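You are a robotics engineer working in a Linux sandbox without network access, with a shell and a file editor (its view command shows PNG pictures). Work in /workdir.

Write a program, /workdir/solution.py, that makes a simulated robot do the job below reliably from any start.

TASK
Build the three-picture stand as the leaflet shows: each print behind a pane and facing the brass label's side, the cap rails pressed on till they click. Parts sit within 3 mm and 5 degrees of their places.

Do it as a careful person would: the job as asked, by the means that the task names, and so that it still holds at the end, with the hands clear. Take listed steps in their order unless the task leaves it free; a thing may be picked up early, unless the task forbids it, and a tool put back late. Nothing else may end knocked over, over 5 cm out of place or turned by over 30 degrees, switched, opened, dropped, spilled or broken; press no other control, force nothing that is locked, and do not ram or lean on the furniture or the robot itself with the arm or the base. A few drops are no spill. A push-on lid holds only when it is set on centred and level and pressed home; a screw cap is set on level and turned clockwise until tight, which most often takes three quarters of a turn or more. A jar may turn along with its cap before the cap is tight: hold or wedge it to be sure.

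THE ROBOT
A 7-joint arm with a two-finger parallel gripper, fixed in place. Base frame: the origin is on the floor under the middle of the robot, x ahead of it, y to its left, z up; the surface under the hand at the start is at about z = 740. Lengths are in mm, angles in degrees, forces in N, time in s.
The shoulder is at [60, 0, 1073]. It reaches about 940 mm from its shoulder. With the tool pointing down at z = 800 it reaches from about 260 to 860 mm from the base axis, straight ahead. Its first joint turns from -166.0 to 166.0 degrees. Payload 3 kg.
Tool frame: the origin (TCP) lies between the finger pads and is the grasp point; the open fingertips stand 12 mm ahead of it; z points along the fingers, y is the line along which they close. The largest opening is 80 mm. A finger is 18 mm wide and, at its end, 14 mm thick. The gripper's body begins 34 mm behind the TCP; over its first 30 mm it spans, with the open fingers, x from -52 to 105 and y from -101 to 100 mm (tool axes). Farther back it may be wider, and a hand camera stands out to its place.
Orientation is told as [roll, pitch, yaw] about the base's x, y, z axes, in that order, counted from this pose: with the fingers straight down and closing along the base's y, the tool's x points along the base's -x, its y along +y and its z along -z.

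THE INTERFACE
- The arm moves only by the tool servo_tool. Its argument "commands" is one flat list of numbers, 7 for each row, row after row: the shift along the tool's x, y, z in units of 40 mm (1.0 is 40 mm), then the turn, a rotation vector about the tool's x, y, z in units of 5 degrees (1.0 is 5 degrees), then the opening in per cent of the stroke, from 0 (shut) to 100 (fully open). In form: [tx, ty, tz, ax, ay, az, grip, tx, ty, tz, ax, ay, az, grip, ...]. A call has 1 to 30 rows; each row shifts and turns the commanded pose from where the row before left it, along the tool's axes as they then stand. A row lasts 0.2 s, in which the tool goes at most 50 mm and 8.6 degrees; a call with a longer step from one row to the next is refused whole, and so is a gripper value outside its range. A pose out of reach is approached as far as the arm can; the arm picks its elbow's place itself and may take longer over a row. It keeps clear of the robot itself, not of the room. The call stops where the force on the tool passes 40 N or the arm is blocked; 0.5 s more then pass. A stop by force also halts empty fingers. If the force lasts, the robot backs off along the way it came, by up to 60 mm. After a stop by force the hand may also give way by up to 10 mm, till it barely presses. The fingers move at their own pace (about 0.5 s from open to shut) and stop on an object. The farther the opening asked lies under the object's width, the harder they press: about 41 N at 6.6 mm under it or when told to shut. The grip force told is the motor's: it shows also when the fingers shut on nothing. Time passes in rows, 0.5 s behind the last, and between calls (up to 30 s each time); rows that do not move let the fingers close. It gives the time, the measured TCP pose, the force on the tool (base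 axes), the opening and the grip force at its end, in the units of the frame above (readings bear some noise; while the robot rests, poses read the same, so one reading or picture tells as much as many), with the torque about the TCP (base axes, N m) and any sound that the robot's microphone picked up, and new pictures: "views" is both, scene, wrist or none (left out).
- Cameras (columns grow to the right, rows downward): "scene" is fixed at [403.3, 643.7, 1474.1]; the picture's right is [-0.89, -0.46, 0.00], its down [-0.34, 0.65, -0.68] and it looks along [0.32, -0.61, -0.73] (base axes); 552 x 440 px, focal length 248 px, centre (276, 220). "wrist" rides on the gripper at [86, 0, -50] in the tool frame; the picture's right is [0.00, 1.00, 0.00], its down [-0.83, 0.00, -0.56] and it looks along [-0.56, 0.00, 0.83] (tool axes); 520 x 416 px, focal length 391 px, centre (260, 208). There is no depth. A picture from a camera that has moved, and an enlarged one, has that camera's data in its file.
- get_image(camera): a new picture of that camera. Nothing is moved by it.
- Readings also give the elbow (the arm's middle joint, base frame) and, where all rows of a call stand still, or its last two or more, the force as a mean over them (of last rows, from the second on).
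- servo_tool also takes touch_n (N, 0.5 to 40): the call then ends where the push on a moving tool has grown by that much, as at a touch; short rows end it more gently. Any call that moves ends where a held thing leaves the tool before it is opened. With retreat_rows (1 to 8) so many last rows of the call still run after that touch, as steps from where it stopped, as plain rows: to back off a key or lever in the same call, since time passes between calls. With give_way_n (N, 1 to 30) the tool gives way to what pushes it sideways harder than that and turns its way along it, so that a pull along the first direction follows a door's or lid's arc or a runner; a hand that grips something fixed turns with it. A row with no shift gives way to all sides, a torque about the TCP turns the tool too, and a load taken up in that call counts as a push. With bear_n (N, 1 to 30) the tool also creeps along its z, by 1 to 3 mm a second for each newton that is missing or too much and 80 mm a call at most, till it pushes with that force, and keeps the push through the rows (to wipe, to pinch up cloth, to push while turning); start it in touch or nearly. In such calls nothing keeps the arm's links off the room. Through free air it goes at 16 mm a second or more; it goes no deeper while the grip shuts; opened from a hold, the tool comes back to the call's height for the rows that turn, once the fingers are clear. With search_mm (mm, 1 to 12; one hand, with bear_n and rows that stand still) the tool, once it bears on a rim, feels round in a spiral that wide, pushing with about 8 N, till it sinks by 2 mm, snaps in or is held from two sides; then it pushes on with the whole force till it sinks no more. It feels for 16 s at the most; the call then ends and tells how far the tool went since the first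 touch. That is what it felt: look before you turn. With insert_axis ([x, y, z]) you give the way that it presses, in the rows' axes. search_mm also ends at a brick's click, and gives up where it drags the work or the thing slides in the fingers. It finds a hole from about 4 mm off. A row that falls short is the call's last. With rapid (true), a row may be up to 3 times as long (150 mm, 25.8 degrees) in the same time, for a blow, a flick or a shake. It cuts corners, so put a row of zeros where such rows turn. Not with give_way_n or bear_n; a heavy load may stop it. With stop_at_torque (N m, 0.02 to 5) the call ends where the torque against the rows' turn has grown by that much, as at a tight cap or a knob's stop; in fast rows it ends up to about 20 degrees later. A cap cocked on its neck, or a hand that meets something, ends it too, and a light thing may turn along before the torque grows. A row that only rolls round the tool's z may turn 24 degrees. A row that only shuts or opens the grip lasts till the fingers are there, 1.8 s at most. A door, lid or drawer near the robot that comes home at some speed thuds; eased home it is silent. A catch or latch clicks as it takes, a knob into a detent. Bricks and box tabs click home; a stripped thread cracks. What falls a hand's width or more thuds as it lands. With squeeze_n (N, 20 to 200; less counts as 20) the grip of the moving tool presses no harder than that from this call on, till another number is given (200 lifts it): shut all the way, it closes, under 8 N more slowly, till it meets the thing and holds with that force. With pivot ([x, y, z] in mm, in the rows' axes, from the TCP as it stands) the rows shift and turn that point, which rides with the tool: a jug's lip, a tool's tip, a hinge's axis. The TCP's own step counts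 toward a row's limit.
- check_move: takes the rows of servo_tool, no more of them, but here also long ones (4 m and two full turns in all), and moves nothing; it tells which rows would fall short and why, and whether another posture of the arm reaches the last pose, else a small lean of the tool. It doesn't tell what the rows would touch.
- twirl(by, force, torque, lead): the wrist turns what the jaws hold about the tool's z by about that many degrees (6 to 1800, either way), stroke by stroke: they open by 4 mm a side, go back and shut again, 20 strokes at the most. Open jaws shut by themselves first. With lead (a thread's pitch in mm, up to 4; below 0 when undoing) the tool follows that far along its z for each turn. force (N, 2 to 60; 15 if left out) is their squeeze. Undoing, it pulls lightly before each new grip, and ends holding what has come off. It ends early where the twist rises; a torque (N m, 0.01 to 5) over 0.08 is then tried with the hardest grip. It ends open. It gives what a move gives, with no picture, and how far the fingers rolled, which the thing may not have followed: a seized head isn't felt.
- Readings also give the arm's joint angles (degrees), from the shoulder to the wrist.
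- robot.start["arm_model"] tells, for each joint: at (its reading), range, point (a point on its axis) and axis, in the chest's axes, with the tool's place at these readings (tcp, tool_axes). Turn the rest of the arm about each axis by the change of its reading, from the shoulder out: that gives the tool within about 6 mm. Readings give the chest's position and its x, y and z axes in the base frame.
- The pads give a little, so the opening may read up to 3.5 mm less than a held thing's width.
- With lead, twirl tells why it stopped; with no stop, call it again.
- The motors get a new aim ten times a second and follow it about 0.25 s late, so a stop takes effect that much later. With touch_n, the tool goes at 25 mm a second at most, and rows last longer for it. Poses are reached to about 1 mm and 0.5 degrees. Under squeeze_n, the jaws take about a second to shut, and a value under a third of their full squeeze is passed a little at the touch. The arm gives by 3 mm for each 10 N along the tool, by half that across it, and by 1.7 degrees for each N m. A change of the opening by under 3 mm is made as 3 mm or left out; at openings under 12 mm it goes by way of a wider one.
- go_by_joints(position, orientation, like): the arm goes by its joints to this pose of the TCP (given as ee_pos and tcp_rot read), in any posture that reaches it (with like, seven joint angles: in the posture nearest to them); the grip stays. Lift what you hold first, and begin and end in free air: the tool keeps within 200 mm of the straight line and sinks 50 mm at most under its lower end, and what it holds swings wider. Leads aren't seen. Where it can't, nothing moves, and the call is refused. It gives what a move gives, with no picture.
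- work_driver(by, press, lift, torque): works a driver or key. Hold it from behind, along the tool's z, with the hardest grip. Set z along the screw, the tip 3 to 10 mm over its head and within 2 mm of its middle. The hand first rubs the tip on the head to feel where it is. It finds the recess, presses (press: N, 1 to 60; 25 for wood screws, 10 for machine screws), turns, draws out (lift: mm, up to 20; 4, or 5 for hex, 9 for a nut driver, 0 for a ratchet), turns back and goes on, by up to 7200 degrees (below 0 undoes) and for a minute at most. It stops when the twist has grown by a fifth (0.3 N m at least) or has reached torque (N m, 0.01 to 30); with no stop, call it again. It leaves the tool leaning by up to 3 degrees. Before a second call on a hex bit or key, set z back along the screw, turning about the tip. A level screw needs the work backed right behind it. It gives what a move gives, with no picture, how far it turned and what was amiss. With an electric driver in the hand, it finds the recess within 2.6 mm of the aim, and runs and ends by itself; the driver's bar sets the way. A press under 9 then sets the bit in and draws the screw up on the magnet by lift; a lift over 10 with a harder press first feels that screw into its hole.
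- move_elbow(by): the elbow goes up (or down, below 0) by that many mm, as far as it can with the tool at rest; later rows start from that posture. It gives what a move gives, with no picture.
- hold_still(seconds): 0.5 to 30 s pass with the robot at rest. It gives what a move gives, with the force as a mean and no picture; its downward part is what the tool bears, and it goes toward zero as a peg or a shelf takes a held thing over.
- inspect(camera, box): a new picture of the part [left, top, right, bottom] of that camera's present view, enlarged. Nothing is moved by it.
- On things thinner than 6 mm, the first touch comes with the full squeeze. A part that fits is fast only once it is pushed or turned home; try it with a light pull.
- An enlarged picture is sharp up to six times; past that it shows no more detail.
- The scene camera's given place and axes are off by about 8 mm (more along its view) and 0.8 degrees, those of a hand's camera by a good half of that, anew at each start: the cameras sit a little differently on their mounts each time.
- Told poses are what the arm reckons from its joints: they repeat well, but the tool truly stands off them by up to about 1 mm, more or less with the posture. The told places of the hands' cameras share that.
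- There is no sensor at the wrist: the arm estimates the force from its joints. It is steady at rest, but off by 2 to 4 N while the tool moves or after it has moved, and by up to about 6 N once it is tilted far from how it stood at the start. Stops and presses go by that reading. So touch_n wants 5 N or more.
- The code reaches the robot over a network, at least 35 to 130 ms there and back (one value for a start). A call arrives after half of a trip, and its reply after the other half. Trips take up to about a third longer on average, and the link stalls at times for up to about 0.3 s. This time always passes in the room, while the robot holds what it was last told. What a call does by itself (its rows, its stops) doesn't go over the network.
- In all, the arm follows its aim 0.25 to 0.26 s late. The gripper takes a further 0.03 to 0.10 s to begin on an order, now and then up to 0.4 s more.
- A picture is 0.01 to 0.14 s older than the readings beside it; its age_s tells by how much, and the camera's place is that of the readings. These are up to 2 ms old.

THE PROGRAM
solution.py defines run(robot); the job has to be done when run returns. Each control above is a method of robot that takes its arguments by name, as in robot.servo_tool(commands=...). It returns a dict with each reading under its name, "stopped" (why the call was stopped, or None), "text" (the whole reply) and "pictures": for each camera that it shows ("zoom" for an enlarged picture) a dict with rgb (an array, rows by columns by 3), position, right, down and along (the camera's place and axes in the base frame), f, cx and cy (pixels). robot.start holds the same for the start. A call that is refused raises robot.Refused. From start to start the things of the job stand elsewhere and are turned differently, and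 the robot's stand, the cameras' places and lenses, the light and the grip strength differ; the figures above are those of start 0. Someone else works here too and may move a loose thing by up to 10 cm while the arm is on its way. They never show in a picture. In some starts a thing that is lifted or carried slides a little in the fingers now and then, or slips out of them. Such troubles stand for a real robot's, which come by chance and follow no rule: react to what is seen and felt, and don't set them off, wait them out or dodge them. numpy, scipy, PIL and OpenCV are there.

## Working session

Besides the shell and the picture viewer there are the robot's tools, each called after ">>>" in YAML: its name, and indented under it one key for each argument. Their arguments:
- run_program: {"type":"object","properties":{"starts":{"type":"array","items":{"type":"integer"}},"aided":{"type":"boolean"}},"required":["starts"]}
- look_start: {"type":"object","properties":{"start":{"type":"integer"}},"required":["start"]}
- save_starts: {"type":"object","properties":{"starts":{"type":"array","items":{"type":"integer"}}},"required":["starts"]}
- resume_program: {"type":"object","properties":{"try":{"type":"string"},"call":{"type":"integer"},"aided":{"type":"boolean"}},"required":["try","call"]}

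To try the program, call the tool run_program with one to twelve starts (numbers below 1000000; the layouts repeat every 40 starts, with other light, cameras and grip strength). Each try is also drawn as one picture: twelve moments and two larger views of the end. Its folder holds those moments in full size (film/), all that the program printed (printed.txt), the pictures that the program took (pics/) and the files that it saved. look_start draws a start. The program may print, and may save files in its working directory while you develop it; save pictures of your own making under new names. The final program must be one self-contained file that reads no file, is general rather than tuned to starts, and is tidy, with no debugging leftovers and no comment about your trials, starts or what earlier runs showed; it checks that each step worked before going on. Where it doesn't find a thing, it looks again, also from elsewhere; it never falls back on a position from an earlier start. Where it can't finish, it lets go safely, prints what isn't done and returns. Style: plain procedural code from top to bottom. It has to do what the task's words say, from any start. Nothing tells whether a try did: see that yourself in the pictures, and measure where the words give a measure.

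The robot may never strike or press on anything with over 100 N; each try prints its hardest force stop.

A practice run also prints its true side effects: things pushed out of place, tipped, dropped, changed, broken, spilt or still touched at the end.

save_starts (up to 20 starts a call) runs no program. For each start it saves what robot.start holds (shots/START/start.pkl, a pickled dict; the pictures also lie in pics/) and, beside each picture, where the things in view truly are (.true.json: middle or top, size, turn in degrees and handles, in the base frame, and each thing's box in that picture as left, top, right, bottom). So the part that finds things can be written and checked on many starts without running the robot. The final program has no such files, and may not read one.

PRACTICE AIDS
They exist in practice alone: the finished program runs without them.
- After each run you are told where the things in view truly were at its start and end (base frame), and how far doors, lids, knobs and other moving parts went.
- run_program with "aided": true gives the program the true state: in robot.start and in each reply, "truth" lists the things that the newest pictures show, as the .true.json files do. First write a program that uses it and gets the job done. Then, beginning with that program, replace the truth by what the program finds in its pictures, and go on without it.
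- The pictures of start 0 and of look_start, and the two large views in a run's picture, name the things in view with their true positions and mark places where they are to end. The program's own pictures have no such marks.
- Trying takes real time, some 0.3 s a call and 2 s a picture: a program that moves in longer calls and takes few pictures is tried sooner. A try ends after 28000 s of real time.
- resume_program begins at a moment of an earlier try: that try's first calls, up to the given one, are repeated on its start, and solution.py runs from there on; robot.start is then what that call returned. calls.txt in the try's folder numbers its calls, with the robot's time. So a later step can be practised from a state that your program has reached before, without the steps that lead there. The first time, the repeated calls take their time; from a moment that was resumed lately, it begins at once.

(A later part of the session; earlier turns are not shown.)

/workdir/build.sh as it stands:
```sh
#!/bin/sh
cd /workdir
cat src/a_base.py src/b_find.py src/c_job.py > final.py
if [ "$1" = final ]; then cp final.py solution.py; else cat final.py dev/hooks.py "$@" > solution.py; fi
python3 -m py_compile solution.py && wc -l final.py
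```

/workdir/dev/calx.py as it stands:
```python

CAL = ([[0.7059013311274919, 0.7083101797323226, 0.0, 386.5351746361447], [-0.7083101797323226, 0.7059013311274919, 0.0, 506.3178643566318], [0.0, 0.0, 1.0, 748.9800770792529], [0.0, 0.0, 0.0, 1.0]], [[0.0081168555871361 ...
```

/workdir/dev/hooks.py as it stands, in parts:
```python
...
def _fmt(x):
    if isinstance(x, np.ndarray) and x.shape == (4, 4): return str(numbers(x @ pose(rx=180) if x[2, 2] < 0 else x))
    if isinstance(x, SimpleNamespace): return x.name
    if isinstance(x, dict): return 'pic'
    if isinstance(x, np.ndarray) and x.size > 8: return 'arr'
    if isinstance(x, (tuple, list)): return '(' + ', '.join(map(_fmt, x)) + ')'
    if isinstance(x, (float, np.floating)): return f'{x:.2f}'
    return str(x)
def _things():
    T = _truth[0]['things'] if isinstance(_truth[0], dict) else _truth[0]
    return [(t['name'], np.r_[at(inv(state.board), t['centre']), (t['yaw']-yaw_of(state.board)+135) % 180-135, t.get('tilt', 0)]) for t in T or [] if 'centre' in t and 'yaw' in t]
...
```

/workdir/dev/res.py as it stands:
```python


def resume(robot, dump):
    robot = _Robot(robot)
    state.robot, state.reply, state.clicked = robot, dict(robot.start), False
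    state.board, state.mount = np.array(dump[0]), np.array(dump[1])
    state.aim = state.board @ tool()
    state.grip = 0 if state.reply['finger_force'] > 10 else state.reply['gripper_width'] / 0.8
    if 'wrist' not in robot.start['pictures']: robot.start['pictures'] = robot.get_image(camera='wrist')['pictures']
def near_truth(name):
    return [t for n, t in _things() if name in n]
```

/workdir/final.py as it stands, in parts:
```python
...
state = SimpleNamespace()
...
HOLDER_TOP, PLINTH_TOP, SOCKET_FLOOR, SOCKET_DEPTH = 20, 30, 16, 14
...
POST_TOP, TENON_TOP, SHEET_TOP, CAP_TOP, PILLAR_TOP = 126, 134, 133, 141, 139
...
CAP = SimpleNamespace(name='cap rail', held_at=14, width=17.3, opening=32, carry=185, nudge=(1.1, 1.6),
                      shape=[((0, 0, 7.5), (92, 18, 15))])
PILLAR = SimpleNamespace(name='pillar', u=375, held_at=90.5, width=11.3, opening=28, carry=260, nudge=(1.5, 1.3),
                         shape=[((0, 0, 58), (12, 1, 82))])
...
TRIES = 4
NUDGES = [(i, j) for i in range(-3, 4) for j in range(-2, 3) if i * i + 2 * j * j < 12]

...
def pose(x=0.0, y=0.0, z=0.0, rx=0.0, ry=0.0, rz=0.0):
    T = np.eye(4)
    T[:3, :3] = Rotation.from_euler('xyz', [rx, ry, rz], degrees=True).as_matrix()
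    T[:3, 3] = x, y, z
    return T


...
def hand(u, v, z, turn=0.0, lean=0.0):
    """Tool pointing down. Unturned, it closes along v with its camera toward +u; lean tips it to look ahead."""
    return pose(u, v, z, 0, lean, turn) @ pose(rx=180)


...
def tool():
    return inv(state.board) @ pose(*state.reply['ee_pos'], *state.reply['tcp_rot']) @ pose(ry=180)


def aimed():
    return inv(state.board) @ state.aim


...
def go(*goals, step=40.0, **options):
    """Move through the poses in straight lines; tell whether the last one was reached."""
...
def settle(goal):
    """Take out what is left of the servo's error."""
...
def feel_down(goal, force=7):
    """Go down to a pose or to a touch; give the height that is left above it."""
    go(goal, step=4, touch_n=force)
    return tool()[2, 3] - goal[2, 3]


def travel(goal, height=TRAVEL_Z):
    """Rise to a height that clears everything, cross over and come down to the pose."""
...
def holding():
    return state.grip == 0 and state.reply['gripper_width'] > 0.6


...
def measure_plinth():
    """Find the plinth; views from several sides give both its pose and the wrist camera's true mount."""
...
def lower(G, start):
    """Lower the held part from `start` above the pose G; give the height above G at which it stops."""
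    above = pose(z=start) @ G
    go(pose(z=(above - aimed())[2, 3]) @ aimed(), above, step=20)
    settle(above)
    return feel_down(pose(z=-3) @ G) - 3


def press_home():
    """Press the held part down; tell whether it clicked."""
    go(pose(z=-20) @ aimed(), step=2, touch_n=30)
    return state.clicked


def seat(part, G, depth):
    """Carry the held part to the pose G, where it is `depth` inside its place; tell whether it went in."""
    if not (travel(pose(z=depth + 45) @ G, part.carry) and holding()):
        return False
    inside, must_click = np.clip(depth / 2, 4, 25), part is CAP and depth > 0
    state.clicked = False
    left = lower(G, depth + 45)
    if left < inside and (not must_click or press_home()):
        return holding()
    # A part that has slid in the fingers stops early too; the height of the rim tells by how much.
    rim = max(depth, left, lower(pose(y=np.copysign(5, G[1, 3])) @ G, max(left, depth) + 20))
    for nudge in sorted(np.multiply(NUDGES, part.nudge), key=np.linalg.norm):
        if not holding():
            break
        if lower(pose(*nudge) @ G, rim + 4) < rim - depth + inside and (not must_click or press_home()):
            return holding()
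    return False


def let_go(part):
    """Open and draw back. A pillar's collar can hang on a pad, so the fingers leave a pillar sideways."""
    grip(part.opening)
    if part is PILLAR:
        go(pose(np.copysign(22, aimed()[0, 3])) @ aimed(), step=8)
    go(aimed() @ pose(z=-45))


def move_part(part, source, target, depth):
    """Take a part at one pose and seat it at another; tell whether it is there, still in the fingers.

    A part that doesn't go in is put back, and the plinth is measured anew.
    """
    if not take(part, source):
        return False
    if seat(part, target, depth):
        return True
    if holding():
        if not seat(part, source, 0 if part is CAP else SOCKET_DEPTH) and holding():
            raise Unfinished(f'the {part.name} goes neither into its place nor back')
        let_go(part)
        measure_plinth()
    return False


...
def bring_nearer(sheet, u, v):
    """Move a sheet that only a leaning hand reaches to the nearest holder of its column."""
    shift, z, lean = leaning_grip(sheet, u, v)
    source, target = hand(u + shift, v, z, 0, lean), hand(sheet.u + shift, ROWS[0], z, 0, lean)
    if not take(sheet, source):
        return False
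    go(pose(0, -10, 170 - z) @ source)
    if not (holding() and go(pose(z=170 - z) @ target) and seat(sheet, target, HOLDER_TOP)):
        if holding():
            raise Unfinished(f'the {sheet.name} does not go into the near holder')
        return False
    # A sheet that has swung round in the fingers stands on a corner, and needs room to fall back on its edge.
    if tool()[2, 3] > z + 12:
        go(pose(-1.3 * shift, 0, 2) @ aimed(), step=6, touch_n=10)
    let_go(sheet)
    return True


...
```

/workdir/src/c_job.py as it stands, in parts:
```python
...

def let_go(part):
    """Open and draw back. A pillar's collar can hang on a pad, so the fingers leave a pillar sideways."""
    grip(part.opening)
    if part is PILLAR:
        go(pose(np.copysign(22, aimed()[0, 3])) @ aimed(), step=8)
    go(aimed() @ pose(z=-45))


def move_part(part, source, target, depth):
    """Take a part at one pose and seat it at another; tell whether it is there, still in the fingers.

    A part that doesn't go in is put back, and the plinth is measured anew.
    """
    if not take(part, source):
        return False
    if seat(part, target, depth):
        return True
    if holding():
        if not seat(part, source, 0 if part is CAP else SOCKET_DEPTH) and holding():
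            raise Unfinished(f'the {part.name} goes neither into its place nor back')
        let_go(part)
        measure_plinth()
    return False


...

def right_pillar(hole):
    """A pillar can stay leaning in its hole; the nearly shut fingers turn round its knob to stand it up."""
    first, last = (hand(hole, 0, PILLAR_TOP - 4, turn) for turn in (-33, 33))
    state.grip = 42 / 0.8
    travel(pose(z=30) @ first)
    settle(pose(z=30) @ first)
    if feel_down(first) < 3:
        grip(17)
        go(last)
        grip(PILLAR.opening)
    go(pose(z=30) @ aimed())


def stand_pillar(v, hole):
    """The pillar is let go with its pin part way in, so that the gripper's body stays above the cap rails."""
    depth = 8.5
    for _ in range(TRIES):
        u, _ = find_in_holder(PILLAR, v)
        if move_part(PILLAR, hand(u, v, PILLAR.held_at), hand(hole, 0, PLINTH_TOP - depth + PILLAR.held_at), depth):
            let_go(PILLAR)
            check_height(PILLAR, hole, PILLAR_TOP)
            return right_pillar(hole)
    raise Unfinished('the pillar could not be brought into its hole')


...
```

>>> resume_program:
  try: "058_start131"
  call: 317
  aided: true

```text
start 131: the program ran to its end; ended at 523 s after 19 calls; force stops 0; side effects: none; picture: runs/059_start131/film.png
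truly, at the start (base frame, mm): grooved gilt frame middle [613.0, 358.0, 808.0], turned -45.0 degrees; red flower print middle [161.0, 656.0, 799.0], turned -45.0 degrees; acrylic pane middle [161.0, 812.0, 799.0], turned -45.0 degrees; grooved gilt frame middle [535.0, 281.0, 808.0], turned -45.0 degrees; blue flower print middle [84.0, 579.0, 799.0], turned -45.0 degrees; acrylic pane middle [84.0, 734.0, 799.0], turned -45.0 degrees; grooved gilt frame middle [458.0, 203.0, 808.0], turned -45.0 degrees; yellow flower print middle [239.0, 734.0, 799.0], turned -45.0 degrees; acrylic pane middle [6.0, 656.0, 799.0], turned -45.0 degrees; brass pillar middle [670.0, 260.0, 810.0], turned -45.0 degrees; brass pillar middle [599.0, 189.0, 810.0], turned -45.0 degrees; cap rail middle [209.0, 481.0, 756.0], turned 7.0 degrees; cap rail middle [284.0, 404.0, 756.0], turned -48.0 degrees; cap rail middle [373.0, 316.0, 756.0], turned -43.0 degrees; walnut plinth middle [387.0, 507.0, 764.0], turned -45.0 degrees; mantel job board middle [348.0, 468.0, 754.0], turned -45.0 degrees
truly, at the end (base frame, mm): grooved gilt frame middle [315.0, 580.0, 824.0], turned -45.0 degrees; red flower print middle [316.0, 581.0, 832.0], turned -45.0 degrees; brass pillar middle [267.0, 628.0, 826.0], turned -49.0 degrees; cap rail middle [315.0, 580.0, 883.0], turned 135.0 degrees; walnut plinth middle [387.0, 507.0, 764.0], turned -45.0 degrees; mantel job board middle [348.0, 468.0, 754.0], turned -45.0 degrees; leaflet middle [631.0, 735.0, 873.0], turned -26.0 degrees; shirt tray middle [189.0, 1044.0, 785.0], turned -45.0 degrees; yellow shirt middle [187.0, 1049.0, 776.0], its own corners (two of the hem, then the upper outer ends) [[124.0, 964.0, 746.0], [204.0, 1009.0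, 746.0], [279.0, 1054.0, 752.0], [98.0, 1038.0, 745.0]], the middle of its top edge [224.0, 1156.0, 752.0], 21% lying open
start wrist [-169.4   -0.7  175.4   -0.1    0.     0.1] [-167.7   -1.6   78.    -2.9    4. ]
righted wrist [-169.5    0.   164.7    0.3   -0.2   33. ] [-167.7    1.2   78.    -2.9    3. ]
righted wrist [-169.6    0.3  165.     0.2    0.1   33.1] [-170.6    1.2   77.    -3.9    0. ]
```

```bash
cd /workdir; python3 - <<'EOF'
p='src/c_job.py'; s=open(p).read()
old=s[s.index('def right_pillar(hole):'):s.index('def stand_pillar(')]
new='''def right_pillar(hole):
    """A pillar can stay leaning in its hole; the fingers centre its knob from two sides to stand it up."""
    G = hand(hole, 0, PILLAR_TOP - 4, -33)
    state.grip = 42 / 0.8
    travel(pose(z=30) @ G)
    settle(pose(z=30) @ G)
    if feel_down(G) < 3:
        for turn in (-33, 33, -33, 33):
            go(hand(hole, 0, PILLAR_TOP - 4, turn))
            grip(17)
            grip(PILLAR.opening)
    go(pose(z=30) @ aimed())


'''
s=s.replace(old,new)
s=s.replace('''    A part that doesn't go in is put back, and the plinth is measured anew.
''','''    A part that doesn't go in is put back, to be taken afresh.
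''').replace('''        let_go(part)
        measure_plinth()
''','''        let_go(part)
''')
open(p,'w').write(s)
EOF
cat > dev/y.py <<'EOF'

def st(tag):
    for cam in ('wrist', 'scene'):
        r = state.robot.get_image(camera=cam)
        T = [t for n, t in _things() if 'pillar' in n and t[0] < 0]
        if T: print(tag, cam, _fmt(tool()), T[0], state.reply['gripper_width'], state.reply['finger_force']); return
_grip = grip
def grip(o):
    r = _grip(o); st(f'grip {o}'); return r
def run(robot):
    resume(robot, CAL); _tag[0] = 'x'
    st('start'); right_pillar(-170); st('righted')
    go(hand(-170, 0, 135, 0)); grip(0); grip(28); go(hand(-170, 0, 165, 0))
EOF
./build.sh dev/res.py dev/calx.py dev/y.py
```

```text
800 final.py
```

>>> resume_program:
  try: "058_start131"
  call: 317
  aided: true

```text
start 131: the program ran to its end; ended at 531 s after 36 calls; force stops 0; side effects: none; picture: runs/060_start131/film.png
truly, at the start (base frame, mm): grooved gilt frame middle [613.0, 358.0, 808.0], turned -45.0 degrees; red flower print middle [161.0, 656.0, 799.0], turned -45.0 degrees; acrylic pane middle [161.0, 812.0, 799.0], turned -45.0 degrees; grooved gilt frame middle [535.0, 281.0, 808.0], turned -45.0 degrees; blue flower print middle [84.0, 579.0, 799.0], turned -45.0 degrees; acrylic pane middle [84.0, 734.0, 799.0], turned -45.0 degrees; grooved gilt frame middle [458.0, 203.0, 808.0], turned -45.0 degrees; yellow flower print middle [239.0, 734.0, 799.0], turned -45.0 degrees; acrylic pane middle [6.0, 656.0, 799.0], turned -45.0 degrees; brass pillar middle [670.0, 260.0, 810.0], turned -45.0 degrees; brass pillar middle [599.0, 189.0, 810.0], turned -45.0 degrees; cap rail middle [209.0, 481.0, 756.0], turned 7.0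 degrees; cap rail middle [284.0, 404.0, 756.0], turned -48.0 degrees; cap rail middle [373.0, 316.0, 756.0], turned -43.0 degrees; walnut plinth middle [387.0, 507.0, 764.0], turned -45.0 degrees; mantel job board middle [348.0, 468.0, 754.0], turned -45.0 degrees
truly, at the end (base frame, mm): brass pillar middle [267.0, 628.0, 826.0], turned -48.0 degrees; cap rail middle [315.0, 580.0, 883.0], turned 135.0 degrees; walnut plinth middle [387.0, 507.0, 764.0], turned -45.0 degrees; mantel job board middle [348.0, 468.0, 754.0], turned -45.0 degrees; leaflet middle [631.0, 735.0, 873.0], turned -26.0 degrees; shirt tray middle [189.0, 1044.0, 785.0], turned -45.0 degrees; yellow shirt middle [187.0, 1049.0, 776.0], its own corners (two of the hem, then the upper outer ends) [[124.0, 964.0, 746.0], [204.0, 1009.0, 746.0], [279.0, 1054.0, 752.0], [98.0, 1038.0, 745.0]], the middle of its top edge [224.0, 1156.0, 752.0], 21% lying open
start wrist [-169.4   -0.7  175.4   -0.1    0.     0.1] [-167.7   -1.6   78.    -2.9    4. ] 0.0 26.5
grip 17 wrist [-169.1    0.2  134.8    0.1    0.2  -32.8] [-167.7   -1.6   78.    -2.9    4. ] 17.1 0.2
grip 28 wrist [-169.1    0.2  134.8    0.1    0.2  -32.8] [-167.7   -1.6   78.    -2.9    4. ] 28.3 0.1
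grip 17 wrist [-169.6    0.3  135.     0.3   -0.2   32.8] [-171.3    0.5   77.    -2.9    0. ] 17.1 0.0
grip 28 wrist [-169.6    0.3  135.     0.3   -0.2   32.8] [-171.3    0.5   77.    -2.9    0. ] 28.3 0.1
grip 17 wrist [-169.5    0.   134.6    0.1    0.1  -33.1] [-170.6    1.2   77.    -2.9    0. ] 17.1 0.1
grip 28 wrist [-169.5    0.   134.6    0.1    0.1  -33.1] [-170.6    1.2   77.    -2.9    0. ] 28.3 0.0
grip 17 wrist [-169.4    0.2  134.8    0.3   -0.2   33. ] [-170.6    1.2   77.    -2.9    0. ] 17.1 0.1
grip 28 wrist [-169.4    0.2  134.8    0.3   -0.2   33. ] [-170.6    1.2   77.    -2.9    0. ] 28.3 0.0
righted wrist [-169.9   -0.3  164.9    0.3   -0.2   33. ] [-170.6    1.2   77.    -2.9    0. ] 28.3 0.1
grip 0 wrist [-169.6    0.   134.6    0.1   -0.1   -0.1] [-170.6   -0.2   77.    -2.9    0. ] 13.3 37.3
grip 28 wrist [-169.6    0.   134.5    0.1   -0.1   -0.1] [-170.6    1.2   77.    -2.9    0. ] 28.3 0.0
```

```bash
cd /workdir; python3 - <<'EOF'
p='src/a_base.py'; s=open(p).read()
i=s.index('NUDGES = ['); j=s.index('\n',i)
s=s[:i]+s[j+1:]
open(p,'w').write(s)
p='src/c_job.py'; s=open(p).read()
s=s.replace("for turn in (-33, 33, -33, 33):","for turn in (-33, 33, -33):")
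old=s[s.index('def seat(part, G, depth):'):s.index('def let_go(part):')]
new='''def seat(part, G, depth, across):
    """Carry the held part to the pose G, where it is `depth` inside its place; tell whether it went in.

    If need be the place is felt for, by up to three steps along it and `across` steps to either side.
    """
    if not (travel(pose(z=depth + 45) @ G, part.carry) and holding()):
        return False
    inside, must_click = np.clip(depth / 2, 4, 25), part is CAP and depth > 0
    state.clicked = False
    left = lower(G, depth + 45)
    if left < inside and (not must_click or press_home()):
        return holding()
    # A part that has slid in the fingers stops early too; the height of the rim tells by how much.
    rim = max(depth, left, lower(pose(y=np.copysign(5, G[1, 3])) @ G, max(left, depth) + 20))
    steps = [(i, j) for i, j in product(range(-3, 4), range(-across, across + 1)) if np.hypot(i / 3, j / across) < 1.15]
    for nudge in sorted(np.multiply(steps, part.nudge), key=np.linalg.norm):
        if not holding():
            break
        if lower(pose(*nudge) @ G, rim + 4) < rim - depth + inside and (not must_click or press_home()):
            return holding()
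    return False


'''
s=s.replace(old,new)
s=s.replace("if seat(part, target, depth):","if seat(part, target, depth, 2):")
s=s.replace("0 if part is CAP else SOCKET_DEPTH) and holding():","0 if part is CAP else SOCKET_DEPTH, 5) and holding():")
s=s.replace("seat(sheet, target, HOLDER_TOP)):","seat(sheet, target, HOLDER_TOP, 5)):")
open(p,'w').write(s)
EOF
./build.sh; awk 'length>120{print FILENAME": "FNR": "length}' final.py; python3 -m pyflakes final.py 2>/dev/null; grep -n "TRIES = 4" -A4 final.py
```

```text
803 final.py
50:TRIES = 4
51-
52-
53-class Unfinished(Exception):
54-    """A step can't be done."""
```

>>> run_program:
  starts: [140,141,142,143,144,145,146,147,148,149,150,151]

```text
start 140: the program ran to its end; ended at 597 s after 380 calls; force stops 0; side effects: none; picture: runs/061_start140/film.png
truly, at the start (base frame, mm): grooved gilt frame middle [648.0, 394.0, 808.0], turned -45.0 degrees; red flower print middle [197.0, 692.0, 799.0], turned -45.0 degrees; acrylic pane middle [197.0, 847.0, 799.0], turned -45.0 degrees; grooved gilt frame middle [571.0, 316.0, 808.0], turned -45.0 degrees; blue flower print middle [119.0, 614.0, 799.0], turned -45.0 degrees; acrylic pane middle [119.0, 770.0, 799.0], turned -45.0 degrees; grooved gilt frame middle [493.0, 238.0, 808.0], turned -45.0 degrees; yellow flower print middle [275.0, 770.0, 799.0], turned -45.0 degrees; acrylic pane middle [41.0, 692.0, 799.0], turned -45.0 degrees; brass pillar middle [705.0, 295.0, 810.0], turned -45.0 degrees; brass pillar middle [634.0, 224.0, 810.0], turned -45.0 degrees; cap rail middle [231.0, 528.0, 756.0], turned -41.0 degrees; cap rail middle [320.0, 440.0, 756.0], turned -48.0 degrees; cap rail middle [396.0, 351.0, 756.0], turned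 49.0 degrees; walnut plinth middle [422.0, 542.0, 764.0], turned -45.0 degrees; mantel job board middle [383.0, 503.0, 754.0], turned -45.0 degrees
truly, at the end (base frame, mm): grooved gilt frame middle [350.0, 615.0, 824.0], turned -45.0 degrees; red flower print middle [352.0, 617.0, 832.0], turned -45.0 degrees; acrylic pane middle [493.0, 469.0, 832.0], turned -45.0 degrees; grooved gilt frame middle [422.0, 543.0, 824.0], turned -45.0 degrees; blue flower print middle [424.0, 545.0, 832.0], turned -45.0 degrees; acrylic pane middle [421.0, 541.0, 832.0], turned -45.0 degrees; grooved gilt frame middle [495.0, 470.0, 824.0], turned -45.0 degrees; yellow flower print middle [496.0, 472.0, 832.0], turned -45.0 degrees; acrylic pane middle [349.0, 614.0, 832.0], turned -45.0 degrees; brass pillar middle [543.0, 422.0, 826.0], turned -45.0 degrees; brass pillar middle [302.0, 663.0, 826.0], turned -45.0 degrees; cap rail middle [350.0, 615.0, 883.0], turned -45.0 degrees; cap rail middle [422.0, 543.0, 883.0], turned -45.0 degrees; cap rail middle [495.0, 470.0, 883.0], turned 135.0 degrees; mantel job board middle [383.0, 504.0, 754.0], turned -45.0 degrees; walnut plinth middle [422.0, 543.0, 764.0], turned -45.0 degrees
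The stand is built.
J [  25  -15  -37   49  -33    6 -122] [133  75  49 158  64  70  74]

start 141: the program ran to its end; ended at 573 s after 371 calls; force stops 0; side effects: none; picture: runs/061_start141/film.png
truly, at the start (base frame, mm): grooved gilt frame middle [648.0, 323.0, 808.0], turned -45.0 degrees; red flower print middle [197.0, 621.0, 799.0], turned -45.0 degrees; acrylic pane middle [197.0, 777.0, 799.0], turned -45.0 degrees; grooved gilt frame middle [571.0, 245.0, 808.0], turned -45.0 degrees; blue flower print middle [119.0, 543.0, 799.0], turned -45.0 degrees; acrylic pane middle [119.0, 699.0, 799.0], turned -45.0 degrees; grooved gilt frame middle [493.0, 168.0, 808.0], turned -45.0 degrees; yellow flower print middle [275.0, 699.0, 799.0], turned -45.0 degrees; acrylic pane middle [41.0, 621.0, 799.0], turned -45.0 degrees; brass pillar middle [705.0, 224.0, 810.0], turned -45.0 degrees; brass pillar middle [634.0, 153.0, 810.0], turned -45.0 degrees; cap rail middle [231.0, 457.0, 756.0], turned -41.0 degrees; cap rail middle [320.0, 369.0, 756.0], turned -48.0 degrees; cap rail middle [408.0, 281.0, 756.0], turned -43.0 degrees; mantel job board middle [383.0, 433.0, 754.0], turned -45.0 degrees; walnut plinth middle [422.0, 472.0, 764.0], turned -45.0 degrees
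truly, at the end (base frame, mm): grooved gilt frame middle [350.0, 544.0, 824.0], turned -45.0 degrees; red flower print middle [352.0, 546.0, 832.0], turned -45.0 degrees; acrylic pane middle [493.0, 398.0, 832.0], turned -45.0 degrees; grooved gilt frame middle [422.0, 472.0, 824.0], turned -45.0 degrees; blue flower print middle [424.0, 474.0, 832.0], turned -45.0 degrees; acrylic pane middle [421.0, 471.0, 832.0], turned -45.0 degrees; grooved gilt frame middle [494.0, 400.0, 824.0], turned -45.0 degrees; yellow flower print middle [496.0, 401.0, 832.0], turned -45.0 degrees; acrylic pane middle [349.0, 543.0, 832.0], turned -45.0 degrees; brass pillar middle [542.0, 352.0, 826.0], turned -45.0 degrees; brass pillar middle [302.0, 592.0, 826.0], turned -45.0 degrees; cap rail middle [350.0, 544.0, 883.0], turned -45.0 degrees; cap rail middle [422.0, 472.0, 883.0], turned -45.0 degrees; cap rail middle [494.0, 400.0, 883.0], turned -45.0 degrees; mantel job board middle [383.0, 433.0, 754.0], turned -45.0 degrees; walnut plinth middle [422.0, 472.0, 764.0], turned -45.0 degrees
The stand is built.
J [  10  -20   -8   54  -38    3 -125] [ 85  65  44 162  12  66  74]
t346 frame take False
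t361 frame push_clear None

start 142: the program ran to its end; ended at 549 s after 348 calls; force stops 0; side effects: none; picture: runs/061_start142/film.png
truly, at the start (base frame, mm): grooved gilt frame middle [613.0, 359.0, 808.0], turned -45.0 degrees; red flower print middle [161.0, 656.0, 799.0], turned -45.0 degrees; acrylic pane middle [161.0, 812.0, 799.0], turned -45.0 degrees; grooved gilt frame middle [535.0, 281.0, 808.0], turned -45.0 degrees; blue flower print middle [84.0, 579.0, 799.0], turned -45.0 degrees; acrylic pane middle [84.0, 734.0, 799.0], turned -45.0 degrees; grooved gilt frame middle [457.0, 203.0, 808.0], turned -45.0 degrees; yellow flower print middle [239.0, 734.0, 799.0], turned -45.0 degrees; acrylic pane middle [6.0, 656.0, 799.0], turned -45.0 degrees; brass pillar middle [670.0, 260.0, 810.0], turned -45.0 degrees; brass pillar middle [599.0, 189.0, 810.0], turned -45.0 degrees; cap rail middle [183.0, 510.0, 756.0], turned -58.0 degrees; cap rail middle [284.0, 404.0, 756.0], turned -48.0 degrees; cap rail middle [372.0, 331.0, 756.0], turned -52.0 degrees; mantel job board middle [348.0, 468.0, 754.0], turned -45.0 degrees; walnut plinth middle [387.0, 507.0, 764.0], turned -45.0 degrees
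truly, at the end (base frame, mm): grooved gilt frame middle [315.0, 580.0, 824.0], turned -45.0 degrees; red flower print middle [316.0, 582.0, 832.0], turned -45.0 degrees; acrylic pane middle [457.0, 433.0, 832.0], turned -45.0 degrees; grooved gilt frame middle [387.0, 507.0, 824.0], turned -45.0 degrees; blue flower print middle [388.0, 510.0, 832.0], turned -45.0 degrees; acrylic pane middle [385.0, 506.0, 832.0], turned -45.0 degrees; grooved gilt frame middle [459.0, 435.0, 824.0], turned -45.0 degrees; yellow flower print middle [461.0, 437.0, 832.0], turned -45.0 degrees; acrylic pane middle [313.0, 578.0, 832.0], turned -45.0 degrees; brass pillar middle [507.0, 387.0, 826.0], turned -45.0 degrees; brass pillar middle [266.0, 627.0, 826.0], turned -45.0 degrees; cap rail middle [315.0, 580.0, 883.0], turned -45.0 degrees; cap rail middle [387.0, 507.0, 883.0], turned -45.0 degrees; cap rail middle [459.0, 435.0, 883.0], turned -45.0 degrees; mantel job board middle [348.0, 468.0, 754.0], turned -45.0 degrees; walnut plinth middle [387.0, 507.0, 764.0], turned -45.0 degrees
The stand is built.
J [   9  -24  -21   54  -40   12 -125] [114  67  42 166  15  66  83]
t337 sheet lower 44.75
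t340 sheet lower 44.85

start 143: the program ran to its end; ended at 632 s after 378 calls; force stops 0; side effects: none; picture: runs/061_start143/film.png
truly, at the start (base frame, mm): grooved gilt frame middle [719.0, 394.0, 808.0], turned -45.0 degrees; red flower print middle [268.0, 692.0, 799.0], turned -45.0 degrees; acrylic pane middle [268.0, 847.0, 799.0], turned -45.0 degrees; grooved gilt frame middle [641.0, 316.0, 808.0], turned -45.0 degrees; blue flower print middle [190.0, 614.0, 799.0], turned -45.0 degrees; acrylic pane middle [190.0, 770.0, 799.0], turned -45.0 degrees; grooved gilt frame middle [564.0, 238.0, 808.0], turned -45.0 degrees; yellow flower print middle [345.0, 770.0, 799.0], turned -45.0 degrees; acrylic pane middle [112.0, 692.0, 799.0], turned -45.0 degrees; brass pillar middle [776.0, 295.0, 810.0], turned -45.0 degrees; brass pillar middle [705.0, 224.0, 810.0], turned -45.0 degrees; cap rail middle [302.0, 528.0, 756.0], turned -41.0 degrees; cap rail middle [412.0, 436.0, 756.0], turned 22.0 degrees; cap rail middle [503.0, 351.0, 756.0], turned -176.0 degrees
truly, at the end (base frame, mm): grooved gilt frame middle [421.0, 615.0, 824.0], turned -45.0 degrees; red flower print middle [423.0, 616.0, 832.0], turned -45.0 degrees; acrylic pane middle [564.0, 468.0, 832.0], turned -45.0 degrees; grooved gilt frame middle [493.0, 542.0, 824.0], turned -45.0 degrees; blue flower print middle [495.0, 544.0, 832.0], turned -45.0 degrees; acrylic pane middle [492.0, 541.0, 832.0], turned -45.0 degrees; grooved gilt frame middle [565.0, 470.0, 824.0], turned -45.0 degrees; yellow flower print middle [568.0, 472.0, 832.0], turned -45.0 degrees; acrylic pane middle [420.0, 613.0, 832.0], turned -45.0 degrees; brass pillar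 middle [613.0, 422.0, 826.0], turned -45.0 degrees; brass pillar middle [373.0, 663.0, 826.0], turned -45.0 degrees; cap rail middle [421.0, 615.0, 883.0], turned -45.0 degrees; cap rail middle [493.0, 542.0, 883.0], turned 135.0 degrees; cap rail middle [565.0, 470.0, 883.0], turned 135.0 degrees; mantel job board middle [454.0, 503.0, 754.0], turned -45.0 degrees; walnut plinth middle [493.0, 542.0, 764.0], turned -45.0 degrees
The stand is built.
J [   5   -4  -36   40  -46    7 -134] [126  86  66 146  81  77  78]
t489 frame take False

start 144: the program ran to its end; ended at 627 s after 393 calls; force stops 1, the hardest at 40 N; side effects: none; picture: runs/061_start144/film.png
truly, at the start (base frame, mm): grooved gilt frame middle [719.0, 394.0, 808.0], turned -45.0 degrees; red flower print middle [268.0, 692.0, 799.0], turned -45.0 degrees; acrylic pane middle [268.0, 847.0, 799.0], turned -45.0 degrees; grooved gilt frame middle [641.0, 316.0, 808.0], turned -45.0 degrees; blue flower print middle [190.0, 614.0, 799.0], turned -45.0 degrees; acrylic pane middle [190.0, 770.0, 799.0], turned -45.0 degrees; grooved gilt frame middle [564.0, 238.0, 808.0], turned -45.0 degrees; yellow flower print middle [345.0, 770.0, 799.0], turned -45.0 degrees; acrylic pane middle [112.0, 692.0, 799.0], turned -45.0 degrees; brass pillar middle [776.0, 295.0, 810.0], turned -45.0 degrees; brass pillar middle [705.0, 224.0, 810.0], turned -45.0 degrees; cap rail middle [302.0, 528.0, 756.0], turned -41.0 degrees; cap rail middle [390.0, 460.0, 756.0], turned -178.0 degrees; cap rail middle [462.0, 360.0, 756.0], turned -14.0 degrees
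truly, at the end (base frame, mm): grooved gilt frame middle [421.0, 615.0, 824.0], turned -45.0 degrees; red flower print middle [423.0, 616.0, 832.0], turned -45.0 degrees; acrylic pane middle [563.0, 469.0, 832.0], turned -45.0 degrees; grooved gilt frame middle [493.0, 543.0, 824.0], turned -45.0 degrees; blue flower print middle [495.0, 545.0, 832.0], turned -45.0 degrees; acrylic pane middle [491.0, 542.0, 832.0], turned -45.0 degrees; grooved gilt frame middle [565.0, 470.0, 824.0], turned -45.0 degrees; yellow flower print middle [567.0, 472.0, 832.0], turned -45.0 degrees; acrylic pane middle [419.0, 613.0, 832.0], turned -45.0 degrees; brass pillar middle [613.0, 422.0, 826.0], turned -45.0 degrees; brass pillar middle [373.0, 663.0, 826.0], turned -45.0 degrees; cap rail middle [421.0, 615.0, 883.0], turned -45.0 degrees; cap rail middle [493.0, 543.0, 883.0], turned -45.0 degrees; cap rail middle [565.0, 470.0, 883.0], turned -45.0 degrees; mantel job board middle [454.0, 504.0, 754.0], turned -45.0 degrees; walnut plinth middle [493.0, 543.0, 764.0], turned -45.0 degrees
The stand is built.
J [  14   -4  -34   41  -41    8 -133] [124  84  65 145  78  77  74]
t112 frame lower 9.04
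t115 frame lower 12.84
t470 frame ['heard: snap', 'stopped in row 10: the force on the tool passed its limit at']
t538 pillar lower 5.94
t544 pillar lower 7.34

start 145: the program ran to its end; ended at 542 s after 347 calls; force stops 0; side effects: none; picture: runs/061_start145/film.png
truly, at the start (base frame, mm): grooved gilt frame middle [613.0, 288.0, 808.0], turned -45.0 degrees; red flower print middle [161.0, 586.0, 799.0], turned -45.0 degrees; acrylic pane middle [161.0, 741.0, 799.0], turned -45.0 degrees; grooved gilt frame middle [535.0, 210.0, 808.0], turned -45.0 degrees; blue flower print middle [84.0, 508.0, 799.0], turned -45.0 degrees; acrylic pane middle [84.0, 664.0, 799.0], turned -45.0 degrees; grooved gilt frame middle [457.0, 132.0, 808.0], turned -45.0 degrees; yellow flower print middle [239.0, 664.0, 799.0], turned -45.0 degrees; acrylic pane middle [6.0, 586.0, 799.0], turned -45.0 degrees; brass pillar middle [670.0, 189.0, 810.0], turned -45.0 degrees; brass pillar middle [599.0, 118.0, 810.0], turned -45.0 degrees; cap rail middle [196.0, 422.0, 756.0], turned -41.0 degrees; cap rail middle [284.0, 334.0, 756.0], turned -48.0 degrees; cap rail middle [383.0, 252.0, 756.0], turned -16.0 degrees; mantel job board middle [348.0, 397.0, 754.0], turned -45.0 degrees; walnut plinth middle [387.0, 436.0, 764.0], turned -45.0 degrees
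truly, at the end (base frame, mm): grooved gilt frame middle [315.0, 509.0, 824.0], turned -45.0 degrees; red flower print middle [317.0, 511.0, 832.0], turned -45.0 degrees; acrylic pane middle [457.0, 363.0, 832.0], turned -45.0 degrees; grooved gilt frame middle [386.0, 437.0, 824.0], turned -45.0 degrees; blue flower print middle [388.0, 438.0, 832.0], turned -45.0 degrees; acrylic pane middle [385.0, 435.0, 832.0], turned -45.0 degrees; grooved gilt frame middle [459.0, 364.0, 824.0], turned -45.0 degrees; yellow flower print middle [460.0, 366.0, 832.0], turned -45.0 degrees; acrylic pane middle [313.0, 507.0, 832.0], turned -45.0 degrees; brass pillar middle [507.0, 316.0, 826.0], turned -45.0 degrees; brass pillar middle [267.0, 557.0, 826.0], turned -45.0 degrees; cap rail middle [315.0, 509.0, 883.0], turned -45.0 degrees; cap rail middle [386.0, 437.0, 883.0], turned -45.0 degrees; cap rail middle [459.0, 364.0, 883.0], turned -45.0 degrees; mantel job board middle [348.0, 397.0, 754.0], turned -45.0 degrees; walnut plinth middle [387.0, 436.0, 764.0], turned -45.0 degrees
The stand is built.
J [ -11  -28   -1   72  -46   10 -123] [ 73  59  70 169  17  61  77]
t319 sheet lower 43.84
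t323 sheet lower 44.54

start 146: the program ran to its end; ended at 595 s after 389 calls; force stops 0; side effects: none; picture: runs/061_start146/film.png
truly, at the start (base frame, mm): grooved gilt frame middle [613.0, 358.0, 808.0], turned -45.0 degrees; red flower print middle [161.0, 656.0, 799.0], turned -45.0 degrees; acrylic pane middle [161.0, 812.0, 799.0], turned -45.0 degrees; grooved gilt frame middle [535.0, 281.0, 808.0], turned -45.0 degrees; blue flower print middle [84.0, 579.0, 799.0], turned -45.0 degrees; acrylic pane middle [84.0, 734.0, 799.0], turned -45.0 degrees; grooved gilt frame middle [458.0, 203.0, 808.0], turned -45.0 degrees; yellow flower print middle [239.0, 734.0, 799.0], turned -45.0 degrees; acrylic pane middle [6.0, 656.0, 799.0], turned -45.0 degrees; brass pillar middle [670.0, 260.0, 810.0], turned -45.0 degrees; brass pillar middle [599.0, 189.0, 810.0], turned -45.0 degrees; cap rail middle [196.0, 493.0, 756.0], turned -41.0 degrees; cap rail middle [284.0, 404.0, 756.0], turned -48.0 degrees; cap rail middle [373.0, 316.0, 756.0], turned -43.0 degrees; mantel job board middle [348.0, 468.0, 754.0], turned -45.0 degrees; walnut plinth middle [387.0, 507.0, 764.0], turned -45.0 degrees
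truly, at the end (base frame, mm): grooved gilt frame middle [315.0, 580.0, 824.0], turned -45.0 degrees; red flower print middle [316.0, 581.0, 832.0], turned -45.0 degrees; acrylic pane middle [458.0, 433.0, 832.0], turned -45.0 degrees; grooved gilt frame middle [387.0, 508.0, 824.0], turned -45.0 degrees; blue flower print middle [388.0, 510.0, 832.0], turned -45.0 degrees; acrylic pane middle [385.0, 506.0, 832.0], turned -45.0 degrees; grooved gilt frame middle [459.0, 435.0, 824.0], turned -45.0 degrees; yellow flower print middle [461.0, 436.0, 832.0], turned -45.0 degrees; acrylic pane middle [313.0, 578.0, 832.0], turned -45.0 degrees; brass pillar middle [507.0, 387.0, 826.0], turned -45.0 degrees; brass pillar middle [266.0, 627.0, 826.0], turned -45.0 degrees; cap rail middle [315.0, 580.0, 883.0], turned -45.0 degrees; cap rail middle [387.0, 508.0, 883.0], turned -45.0 degrees; cap rail middle [459.0, 435.0, 883.0], turned -45.0 degrees; mantel job board middle [348.0, 468.0, 754.0], turned -45.0 degrees; walnut plinth middle [387.0, 507.0, 764.0], turned -45.0 degrees
The stand is built.
J [  28  -24  -23   52  -32   -4 -126] [107  70  40 165  16  65  74]
t187 sheet lower 6.18
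t452 frame push_clear None

start 147: the program ran to its end; ended at 602 s after 387 calls; force stops 0; side effects: none; picture: runs/061_start147/film.png
truly, at the start (base frame, mm): grooved gilt frame middle [648.0, 394.0, 808.0], turned -45.0 degrees; red flower print middle [197.0, 692.0, 799.0], turned -45.0 degrees; acrylic pane middle [197.0, 847.0, 799.0], turned -45.0 degrees; grooved gilt frame middle [571.0, 316.0, 808.0], turned -45.0 degrees; blue flower print middle [119.0, 614.0, 799.0], turned -45.0 degrees; acrylic pane middle [119.0, 770.0, 799.0], turned -45.0 degrees; grooved gilt frame middle [493.0, 238.0, 808.0], turned -45.0 degrees; yellow flower print middle [275.0, 770.0, 799.0], turned -45.0 degrees; acrylic pane middle [41.0, 692.0, 799.0], turned -45.0 degrees; brass pillar middle [705.0, 295.0, 810.0], turned -45.0 degrees; brass pillar middle [634.0, 224.0, 810.0], turned -45.0 degrees; cap rail middle [237.0, 515.0, 756.0], turned 77.0 degrees; cap rail middle [320.0, 440.0, 756.0], turned -48.0 degrees; cap rail middle [408.0, 351.0, 756.0], turned -43.0 degrees; walnut plinth middle [422.0, 542.0, 764.0], turned -45.0 degrees; mantel job board middle [383.0, 503.0, 754.0], turned -45.0 degrees
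truly, at the end (base frame, mm): grooved gilt frame middle [350.0, 615.0, 824.0], turned -45.0 degrees; red flower print middle [352.0, 616.0, 832.0], turned -45.0 degrees; acrylic pane middle [493.0, 468.0, 832.0], turned -45.0 degrees; grooved gilt frame middle [422.0, 543.0, 824.0], turned -45.0 degrees; blue flower print middle [424.0, 544.0, 832.0], turned -45.0 degrees; acrylic pane middle [421.0, 541.0, 832.0], turned -45.0 degrees; grooved gilt frame middle [494.0, 470.0, 824.0], turned -45.0 degrees; yellow flower print middle [496.0, 471.0, 832.0], turned -45.0 degrees; acrylic pane middle [349.0, 613.0, 832.0], turned -45.0 degrees; brass pillar middle [542.0, 422.0, 826.0], turned -45.0 degrees; brass pillar middle [302.0, 662.0, 826.0], turned -45.0 degrees; cap rail middle [350.0, 615.0, 883.0], turned 135.0 degrees; cap rail middle [422.0, 543.0, 883.0], turned -45.0 degrees; cap rail middle [494.0, 470.0, 883.0], turned -45.0 degrees; mantel job board middle [383.0, 503.0, 754.0], turned -45.0 degrees; walnut plinth middle [422.0, 542.0, 764.0], turned -45.0 degrees
The stand is built.
J [  22  -15  -45   49  -35    6 -129] [140  78  54 157  72  70  76]

start 148: the program ran to its end; ended at 571 s after 353 calls; force stops 0; side effects: none; picture: runs/061_start148/film.png
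truly, at the start (base frame, mm): grooved gilt frame middle [684.0, 358.0, 808.0], turned -45.0 degrees; red flower print middle [232.0, 656.0, 799.0], turned -45.0 degrees; acrylic pane middle [232.0, 812.0, 799.0], turned -45.0 degrees; grooved gilt frame middle [606.0, 281.0, 808.0], turned -45.0 degrees; blue flower print middle [154.0, 579.0, 799.0], turned -45.0 degrees; acrylic pane middle [154.0, 734.0, 799.0], turned -45.0 degrees; grooved gilt frame middle [528.0, 203.0, 808.0], turned -45.0 degrees; yellow flower print middle [310.0, 734.0, 799.0], turned -45.0 degrees; acrylic pane middle [77.0, 656.0, 799.0], turned -45.0 degrees; brass pillar middle [740.0, 260.0, 810.0], turned -45.0 degrees; brass pillar middle [670.0, 189.0, 810.0], turned -45.0 degrees; cap rail middle [267.0, 493.0, 756.0], turned -41.0 degrees; cap rail middle [344.0, 414.0, 756.0], turned 29.0 degrees; cap rail middle [443.0, 316.0, 756.0], turned -43.0 degrees; mantel job board middle [419.0, 468.0, 754.0], turned -45.0 degrees; walnut plinth middle [458.0, 507.0, 764.0], turned -45.0 degrees
truly, at the end (base frame, mm): grooved gilt frame middle [385.0, 580.0, 824.0], turned -45.0 degrees; red flower print middle [387.0, 581.0, 832.0], turned -45.0 degrees; acrylic pane middle [529.0, 433.0, 832.0], turned -45.0 degrees; grooved gilt frame middle [458.0, 507.0, 824.0], turned -45.0 degrees; blue flower print middle [459.0, 509.0, 832.0], turned -45.0 degrees; acrylic pane middle [456.0, 506.0, 832.0], turned -45.0 degrees; grooved gilt frame middle [530.0, 435.0, 824.0], turned -45.0 degrees; yellow flower print middle [531.0, 437.0, 832.0], turned -45.0 degrees; acrylic pane middle [384.0, 578.0, 832.0], turned -45.0 degrees; brass pillar middle [578.0, 387.0, 826.0], turned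 -45.0 degrees; brass pillar middle [337.0, 627.0, 826.0], turned -45.0 degrees; cap rail middle [385.0, 580.0, 883.0], turned -45.0 degrees; cap rail middle [458.0, 507.0, 883.0], turned 135.0 degrees; cap rail middle [530.0, 435.0, 883.0], turned -45.0 degrees; mantel job board middle [419.0, 468.0, 754.0], turned -45.0 degrees; walnut plinth middle [458.0, 507.0, 764.0], turned -45.0 degrees
The stand is built.
J [  21  -12  -16   52  -33   16 -127] [110  72  47 154  27  70  69]
t86 frame lower 5.73
t184 sheet lower 20.63

start 149: the program ran to its end; ended at 565 s after 370 calls; force stops 0; side effects: none; picture: runs/061_start149/film.png
truly, at the start (base frame, mm): grooved gilt frame middle [613.0, 358.0, 808.0], turned -45.0 degrees; red flower print middle [161.0, 656.0, 799.0], turned -45.0 degrees; acrylic pane middle [161.0, 812.0, 799.0], turned -45.0 degrees; grooved gilt frame middle [535.0, 281.0, 808.0], turned -45.0 degrees; blue flower print middle [84.0, 579.0, 799.0], turned -45.0 degrees; acrylic pane middle [84.0, 734.0, 799.0], turned -45.0 degrees; grooved gilt frame middle [458.0, 203.0, 808.0], turned -45.0 degrees; yellow flower print middle [239.0, 734.0, 799.0], turned -45.0 degrees; acrylic pane middle [6.0, 656.0, 799.0], turned -45.0 degrees; brass pillar middle [670.0, 260.0, 810.0], turned -45.0 degrees; brass pillar middle [599.0, 189.0, 810.0], turned -45.0 degrees; cap rail middle [196.0, 493.0, 756.0], turned -41.0 degrees; cap rail middle [284.0, 404.0, 756.0], turned -48.0 degrees; cap rail middle [373.0, 316.0, 756.0], turned -43.0 degrees
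truly, at the end (base frame, mm): grooved gilt frame middle [315.0, 579.0, 824.0], turned -45.0 degrees; red flower print middle [316.0, 581.0, 832.0], turned -45.0 degrees; acrylic pane middle [457.0, 434.0, 832.0], turned -45.0 degrees; grooved gilt frame middle [387.0, 507.0, 824.0], turned -45.0 degrees; blue flower print middle [389.0, 509.0, 832.0], turned -45.0 degrees; acrylic pane middle [385.0, 505.0, 832.0], turned -45.0 degrees; grooved gilt frame middle [459.0, 435.0, 824.0], turned -45.0 degrees; yellow flower print middle [461.0, 437.0, 832.0], turned -45.0 degrees; acrylic pane middle [313.0, 578.0, 832.0], turned -45.0 degrees; brass pillar middle [507.0, 387.0, 826.0], turned -45.0 degrees; brass pillar middle [267.0, 627.0, 826.0], turned -45.0 degrees; cap rail middle [315.0, 579.0, 883.0], turned -45.0 degrees; cap rail middle [387.0, 507.0, 883.0], turned -45.0 degrees; cap rail middle [459.0, 435.0, 883.0], turned -45.0 degrees; mantel job board middle [348.0, 468.0, 754.0], turned -45.0 degrees; walnut plinth middle [387.0, 507.0, 764.0], turned -45.0 degrees
The stand is built.
J [  14  -25  -20   53  -39   12 -124] [108  70  39 165  13  66  79]

start 150: the program ran to its end; ended at 593 s after 362 calls; force stops 0; side effects: none; picture: runs/061_start150/film.png
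truly, at the start (base frame, mm): grooved gilt frame middle [719.0, 323.0, 808.0], turned -45.0 degrees; red flower print middle [268.0, 621.0, 799.0], turned -45.0 degrees; acrylic pane middle [268.0, 777.0, 799.0], turned -45.0 degrees; grooved gilt frame middle [641.0, 245.0, 808.0], turned -45.0 degrees; blue flower print middle [190.0, 543.0, 799.0], turned -45.0 degrees; acrylic pane middle [190.0, 699.0, 799.0], turned -45.0 degrees; grooved gilt frame middle [564.0, 168.0, 808.0], turned -45.0 degrees; yellow flower print middle [345.0, 699.0, 799.0], turned -45.0 degrees; acrylic pane middle [112.0, 621.0, 799.0], turned -45.0 degrees; brass pillar middle [776.0, 224.0, 810.0], turned -45.0 degrees; brass pillar middle [705.0, 153.0, 810.0], turned -45.0 degrees; cap rail middle [302.0, 457.0, 756.0], turned -41.0 degrees; cap rail middle [390.0, 369.0, 756.0], turned -48.0 degrees; cap rail middle [479.0, 281.0, 756.0], turned -43.0 degrees; mantel job board middle [454.0, 433.0, 754.0], turned -45.0 degrees; walnut plinth middle [493.0, 472.0, 764.0], turned -45.0 degrees
truly, at the end (base frame, mm): grooved gilt frame middle [421.0, 544.0, 824.0], turned -45.0 degrees; red flower print middle [423.0, 545.0, 832.0], turned -45.0 degrees; acrylic pane middle [563.0, 399.0, 832.0], turned -45.0 degrees; grooved gilt frame middle [493.0, 472.0, 824.0], turned -45.0 degrees; blue flower print middle [495.0, 473.0, 832.0], turned -45.0 degrees; acrylic pane middle [491.0, 470.0, 832.0], turned -45.0 degrees; grooved gilt frame middle [565.0, 400.0, 824.0], turned -45.0 degrees; yellow flower print middle [567.0, 402.0, 832.0], turned -45.0 degrees; acrylic pane middle [420.0, 543.0, 832.0], turned -45.0 degrees; brass pillar middle [613.0, 352.0, 826.0],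 turned -45.0 degrees; brass pillar middle [373.0, 592.0, 826.0], turned -45.0 degrees; cap rail middle [421.0, 544.0, 883.0], turned -45.0 degrees; cap rail middle [493.0, 472.0, 883.0], turned -45.0 degrees; cap rail middle [565.0, 400.0, 883.0], turned -45.0 degrees; mantel job board middle [454.0, 433.0, 754.0], turned -45.0 degrees; walnut plinth middle [493.0, 472.0, 764.0], turned -45.0 degrees
The stand is built.
J [   8   -8  -20   53  -28   16 -126] [ 81  68  34 150  12  70  60]

start 151: the program ran to its end; ended at 587 s after 381 calls; force stops 0; side effects: none; picture: runs/061_start151/film.png
truly, at the start (base frame, mm): grooved gilt frame middle [648.0, 394.0, 808.0], turned -45.0 degrees; red flower print middle [197.0, 692.0, 799.0], turned -45.0 degrees; acrylic pane middle [197.0, 847.0, 799.0], turned -45.0 degrees; grooved gilt frame middle [571.0, 316.0, 808.0], turned -45.0 degrees; blue flower print middle [119.0, 614.0, 799.0], turned -45.0 degrees; acrylic pane middle [119.0, 770.0, 799.0], turned -45.0 degrees; grooved gilt frame middle [493.0, 238.0, 808.0], turned -45.0 degrees; yellow flower print middle [275.0, 770.0, 799.0], turned -45.0 degrees; acrylic pane middle [41.0, 692.0, 799.0], turned -45.0 degrees; brass pillar middle [705.0, 295.0, 810.0], turned -45.0 degrees; brass pillar middle [634.0, 224.0, 810.0], turned -45.0 degrees; cap rail middle [231.0, 528.0, 756.0], turned -41.0 degrees; cap rail middle [320.0, 440.0, 756.0], turned -48.0 degrees; cap rail middle [408.0, 351.0, 756.0], turned -43.0 degrees; mantel job board middle [383.0, 503.0, 754.0], turned -45.0 degrees; walnut plinth middle [422.0, 542.0, 764.0], turned -45.0 degrees
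truly, at the end (base frame, mm): grooved gilt frame middle [350.0, 615.0, 824.0], turned -45.0 degrees; red flower print middle [352.0, 616.0, 832.0], turned -45.0 degrees; acrylic pane middle [493.0, 469.0, 832.0], turned -45.0 degrees; grooved gilt frame middle [422.0, 543.0, 824.0], turned -45.0 degrees; blue flower print middle [424.0, 544.0, 832.0], turned -45.0 degrees; acrylic pane middle [421.0, 541.0, 832.0], turned -45.0 degrees; grooved gilt frame middle [494.0, 471.0, 824.0], turned -45.0 degrees; yellow flower print middle [496.0, 472.0, 832.0], turned -45.0 degrees; acrylic pane middle [349.0, 613.0, 832.0], turned -45.0 degrees; brass pillar middle [542.0, 422.0, 826.0], turned -45.0 degrees; brass pillar middle [302.0, 662.0, 826.0], turned -45.0 degrees; cap rail middle [350.0, 615.0, 883.0], turned -45.0 degrees; cap rail middle [422.0, 543.0, 883.0], turned -45.0 degrees; cap rail middle [494.0, 471.0, 883.0], turned -45.0 degrees; mantel job board middle [383.0, 504.0, 754.0], turned -45.0 degrees; walnut plinth middle [422.0, 542.0, 764.0], turned -45.0 degrees
The stand is built.
J [  27  -16  -36   49  -26    6 -124] [132  79  55 158  63  71  68]
```

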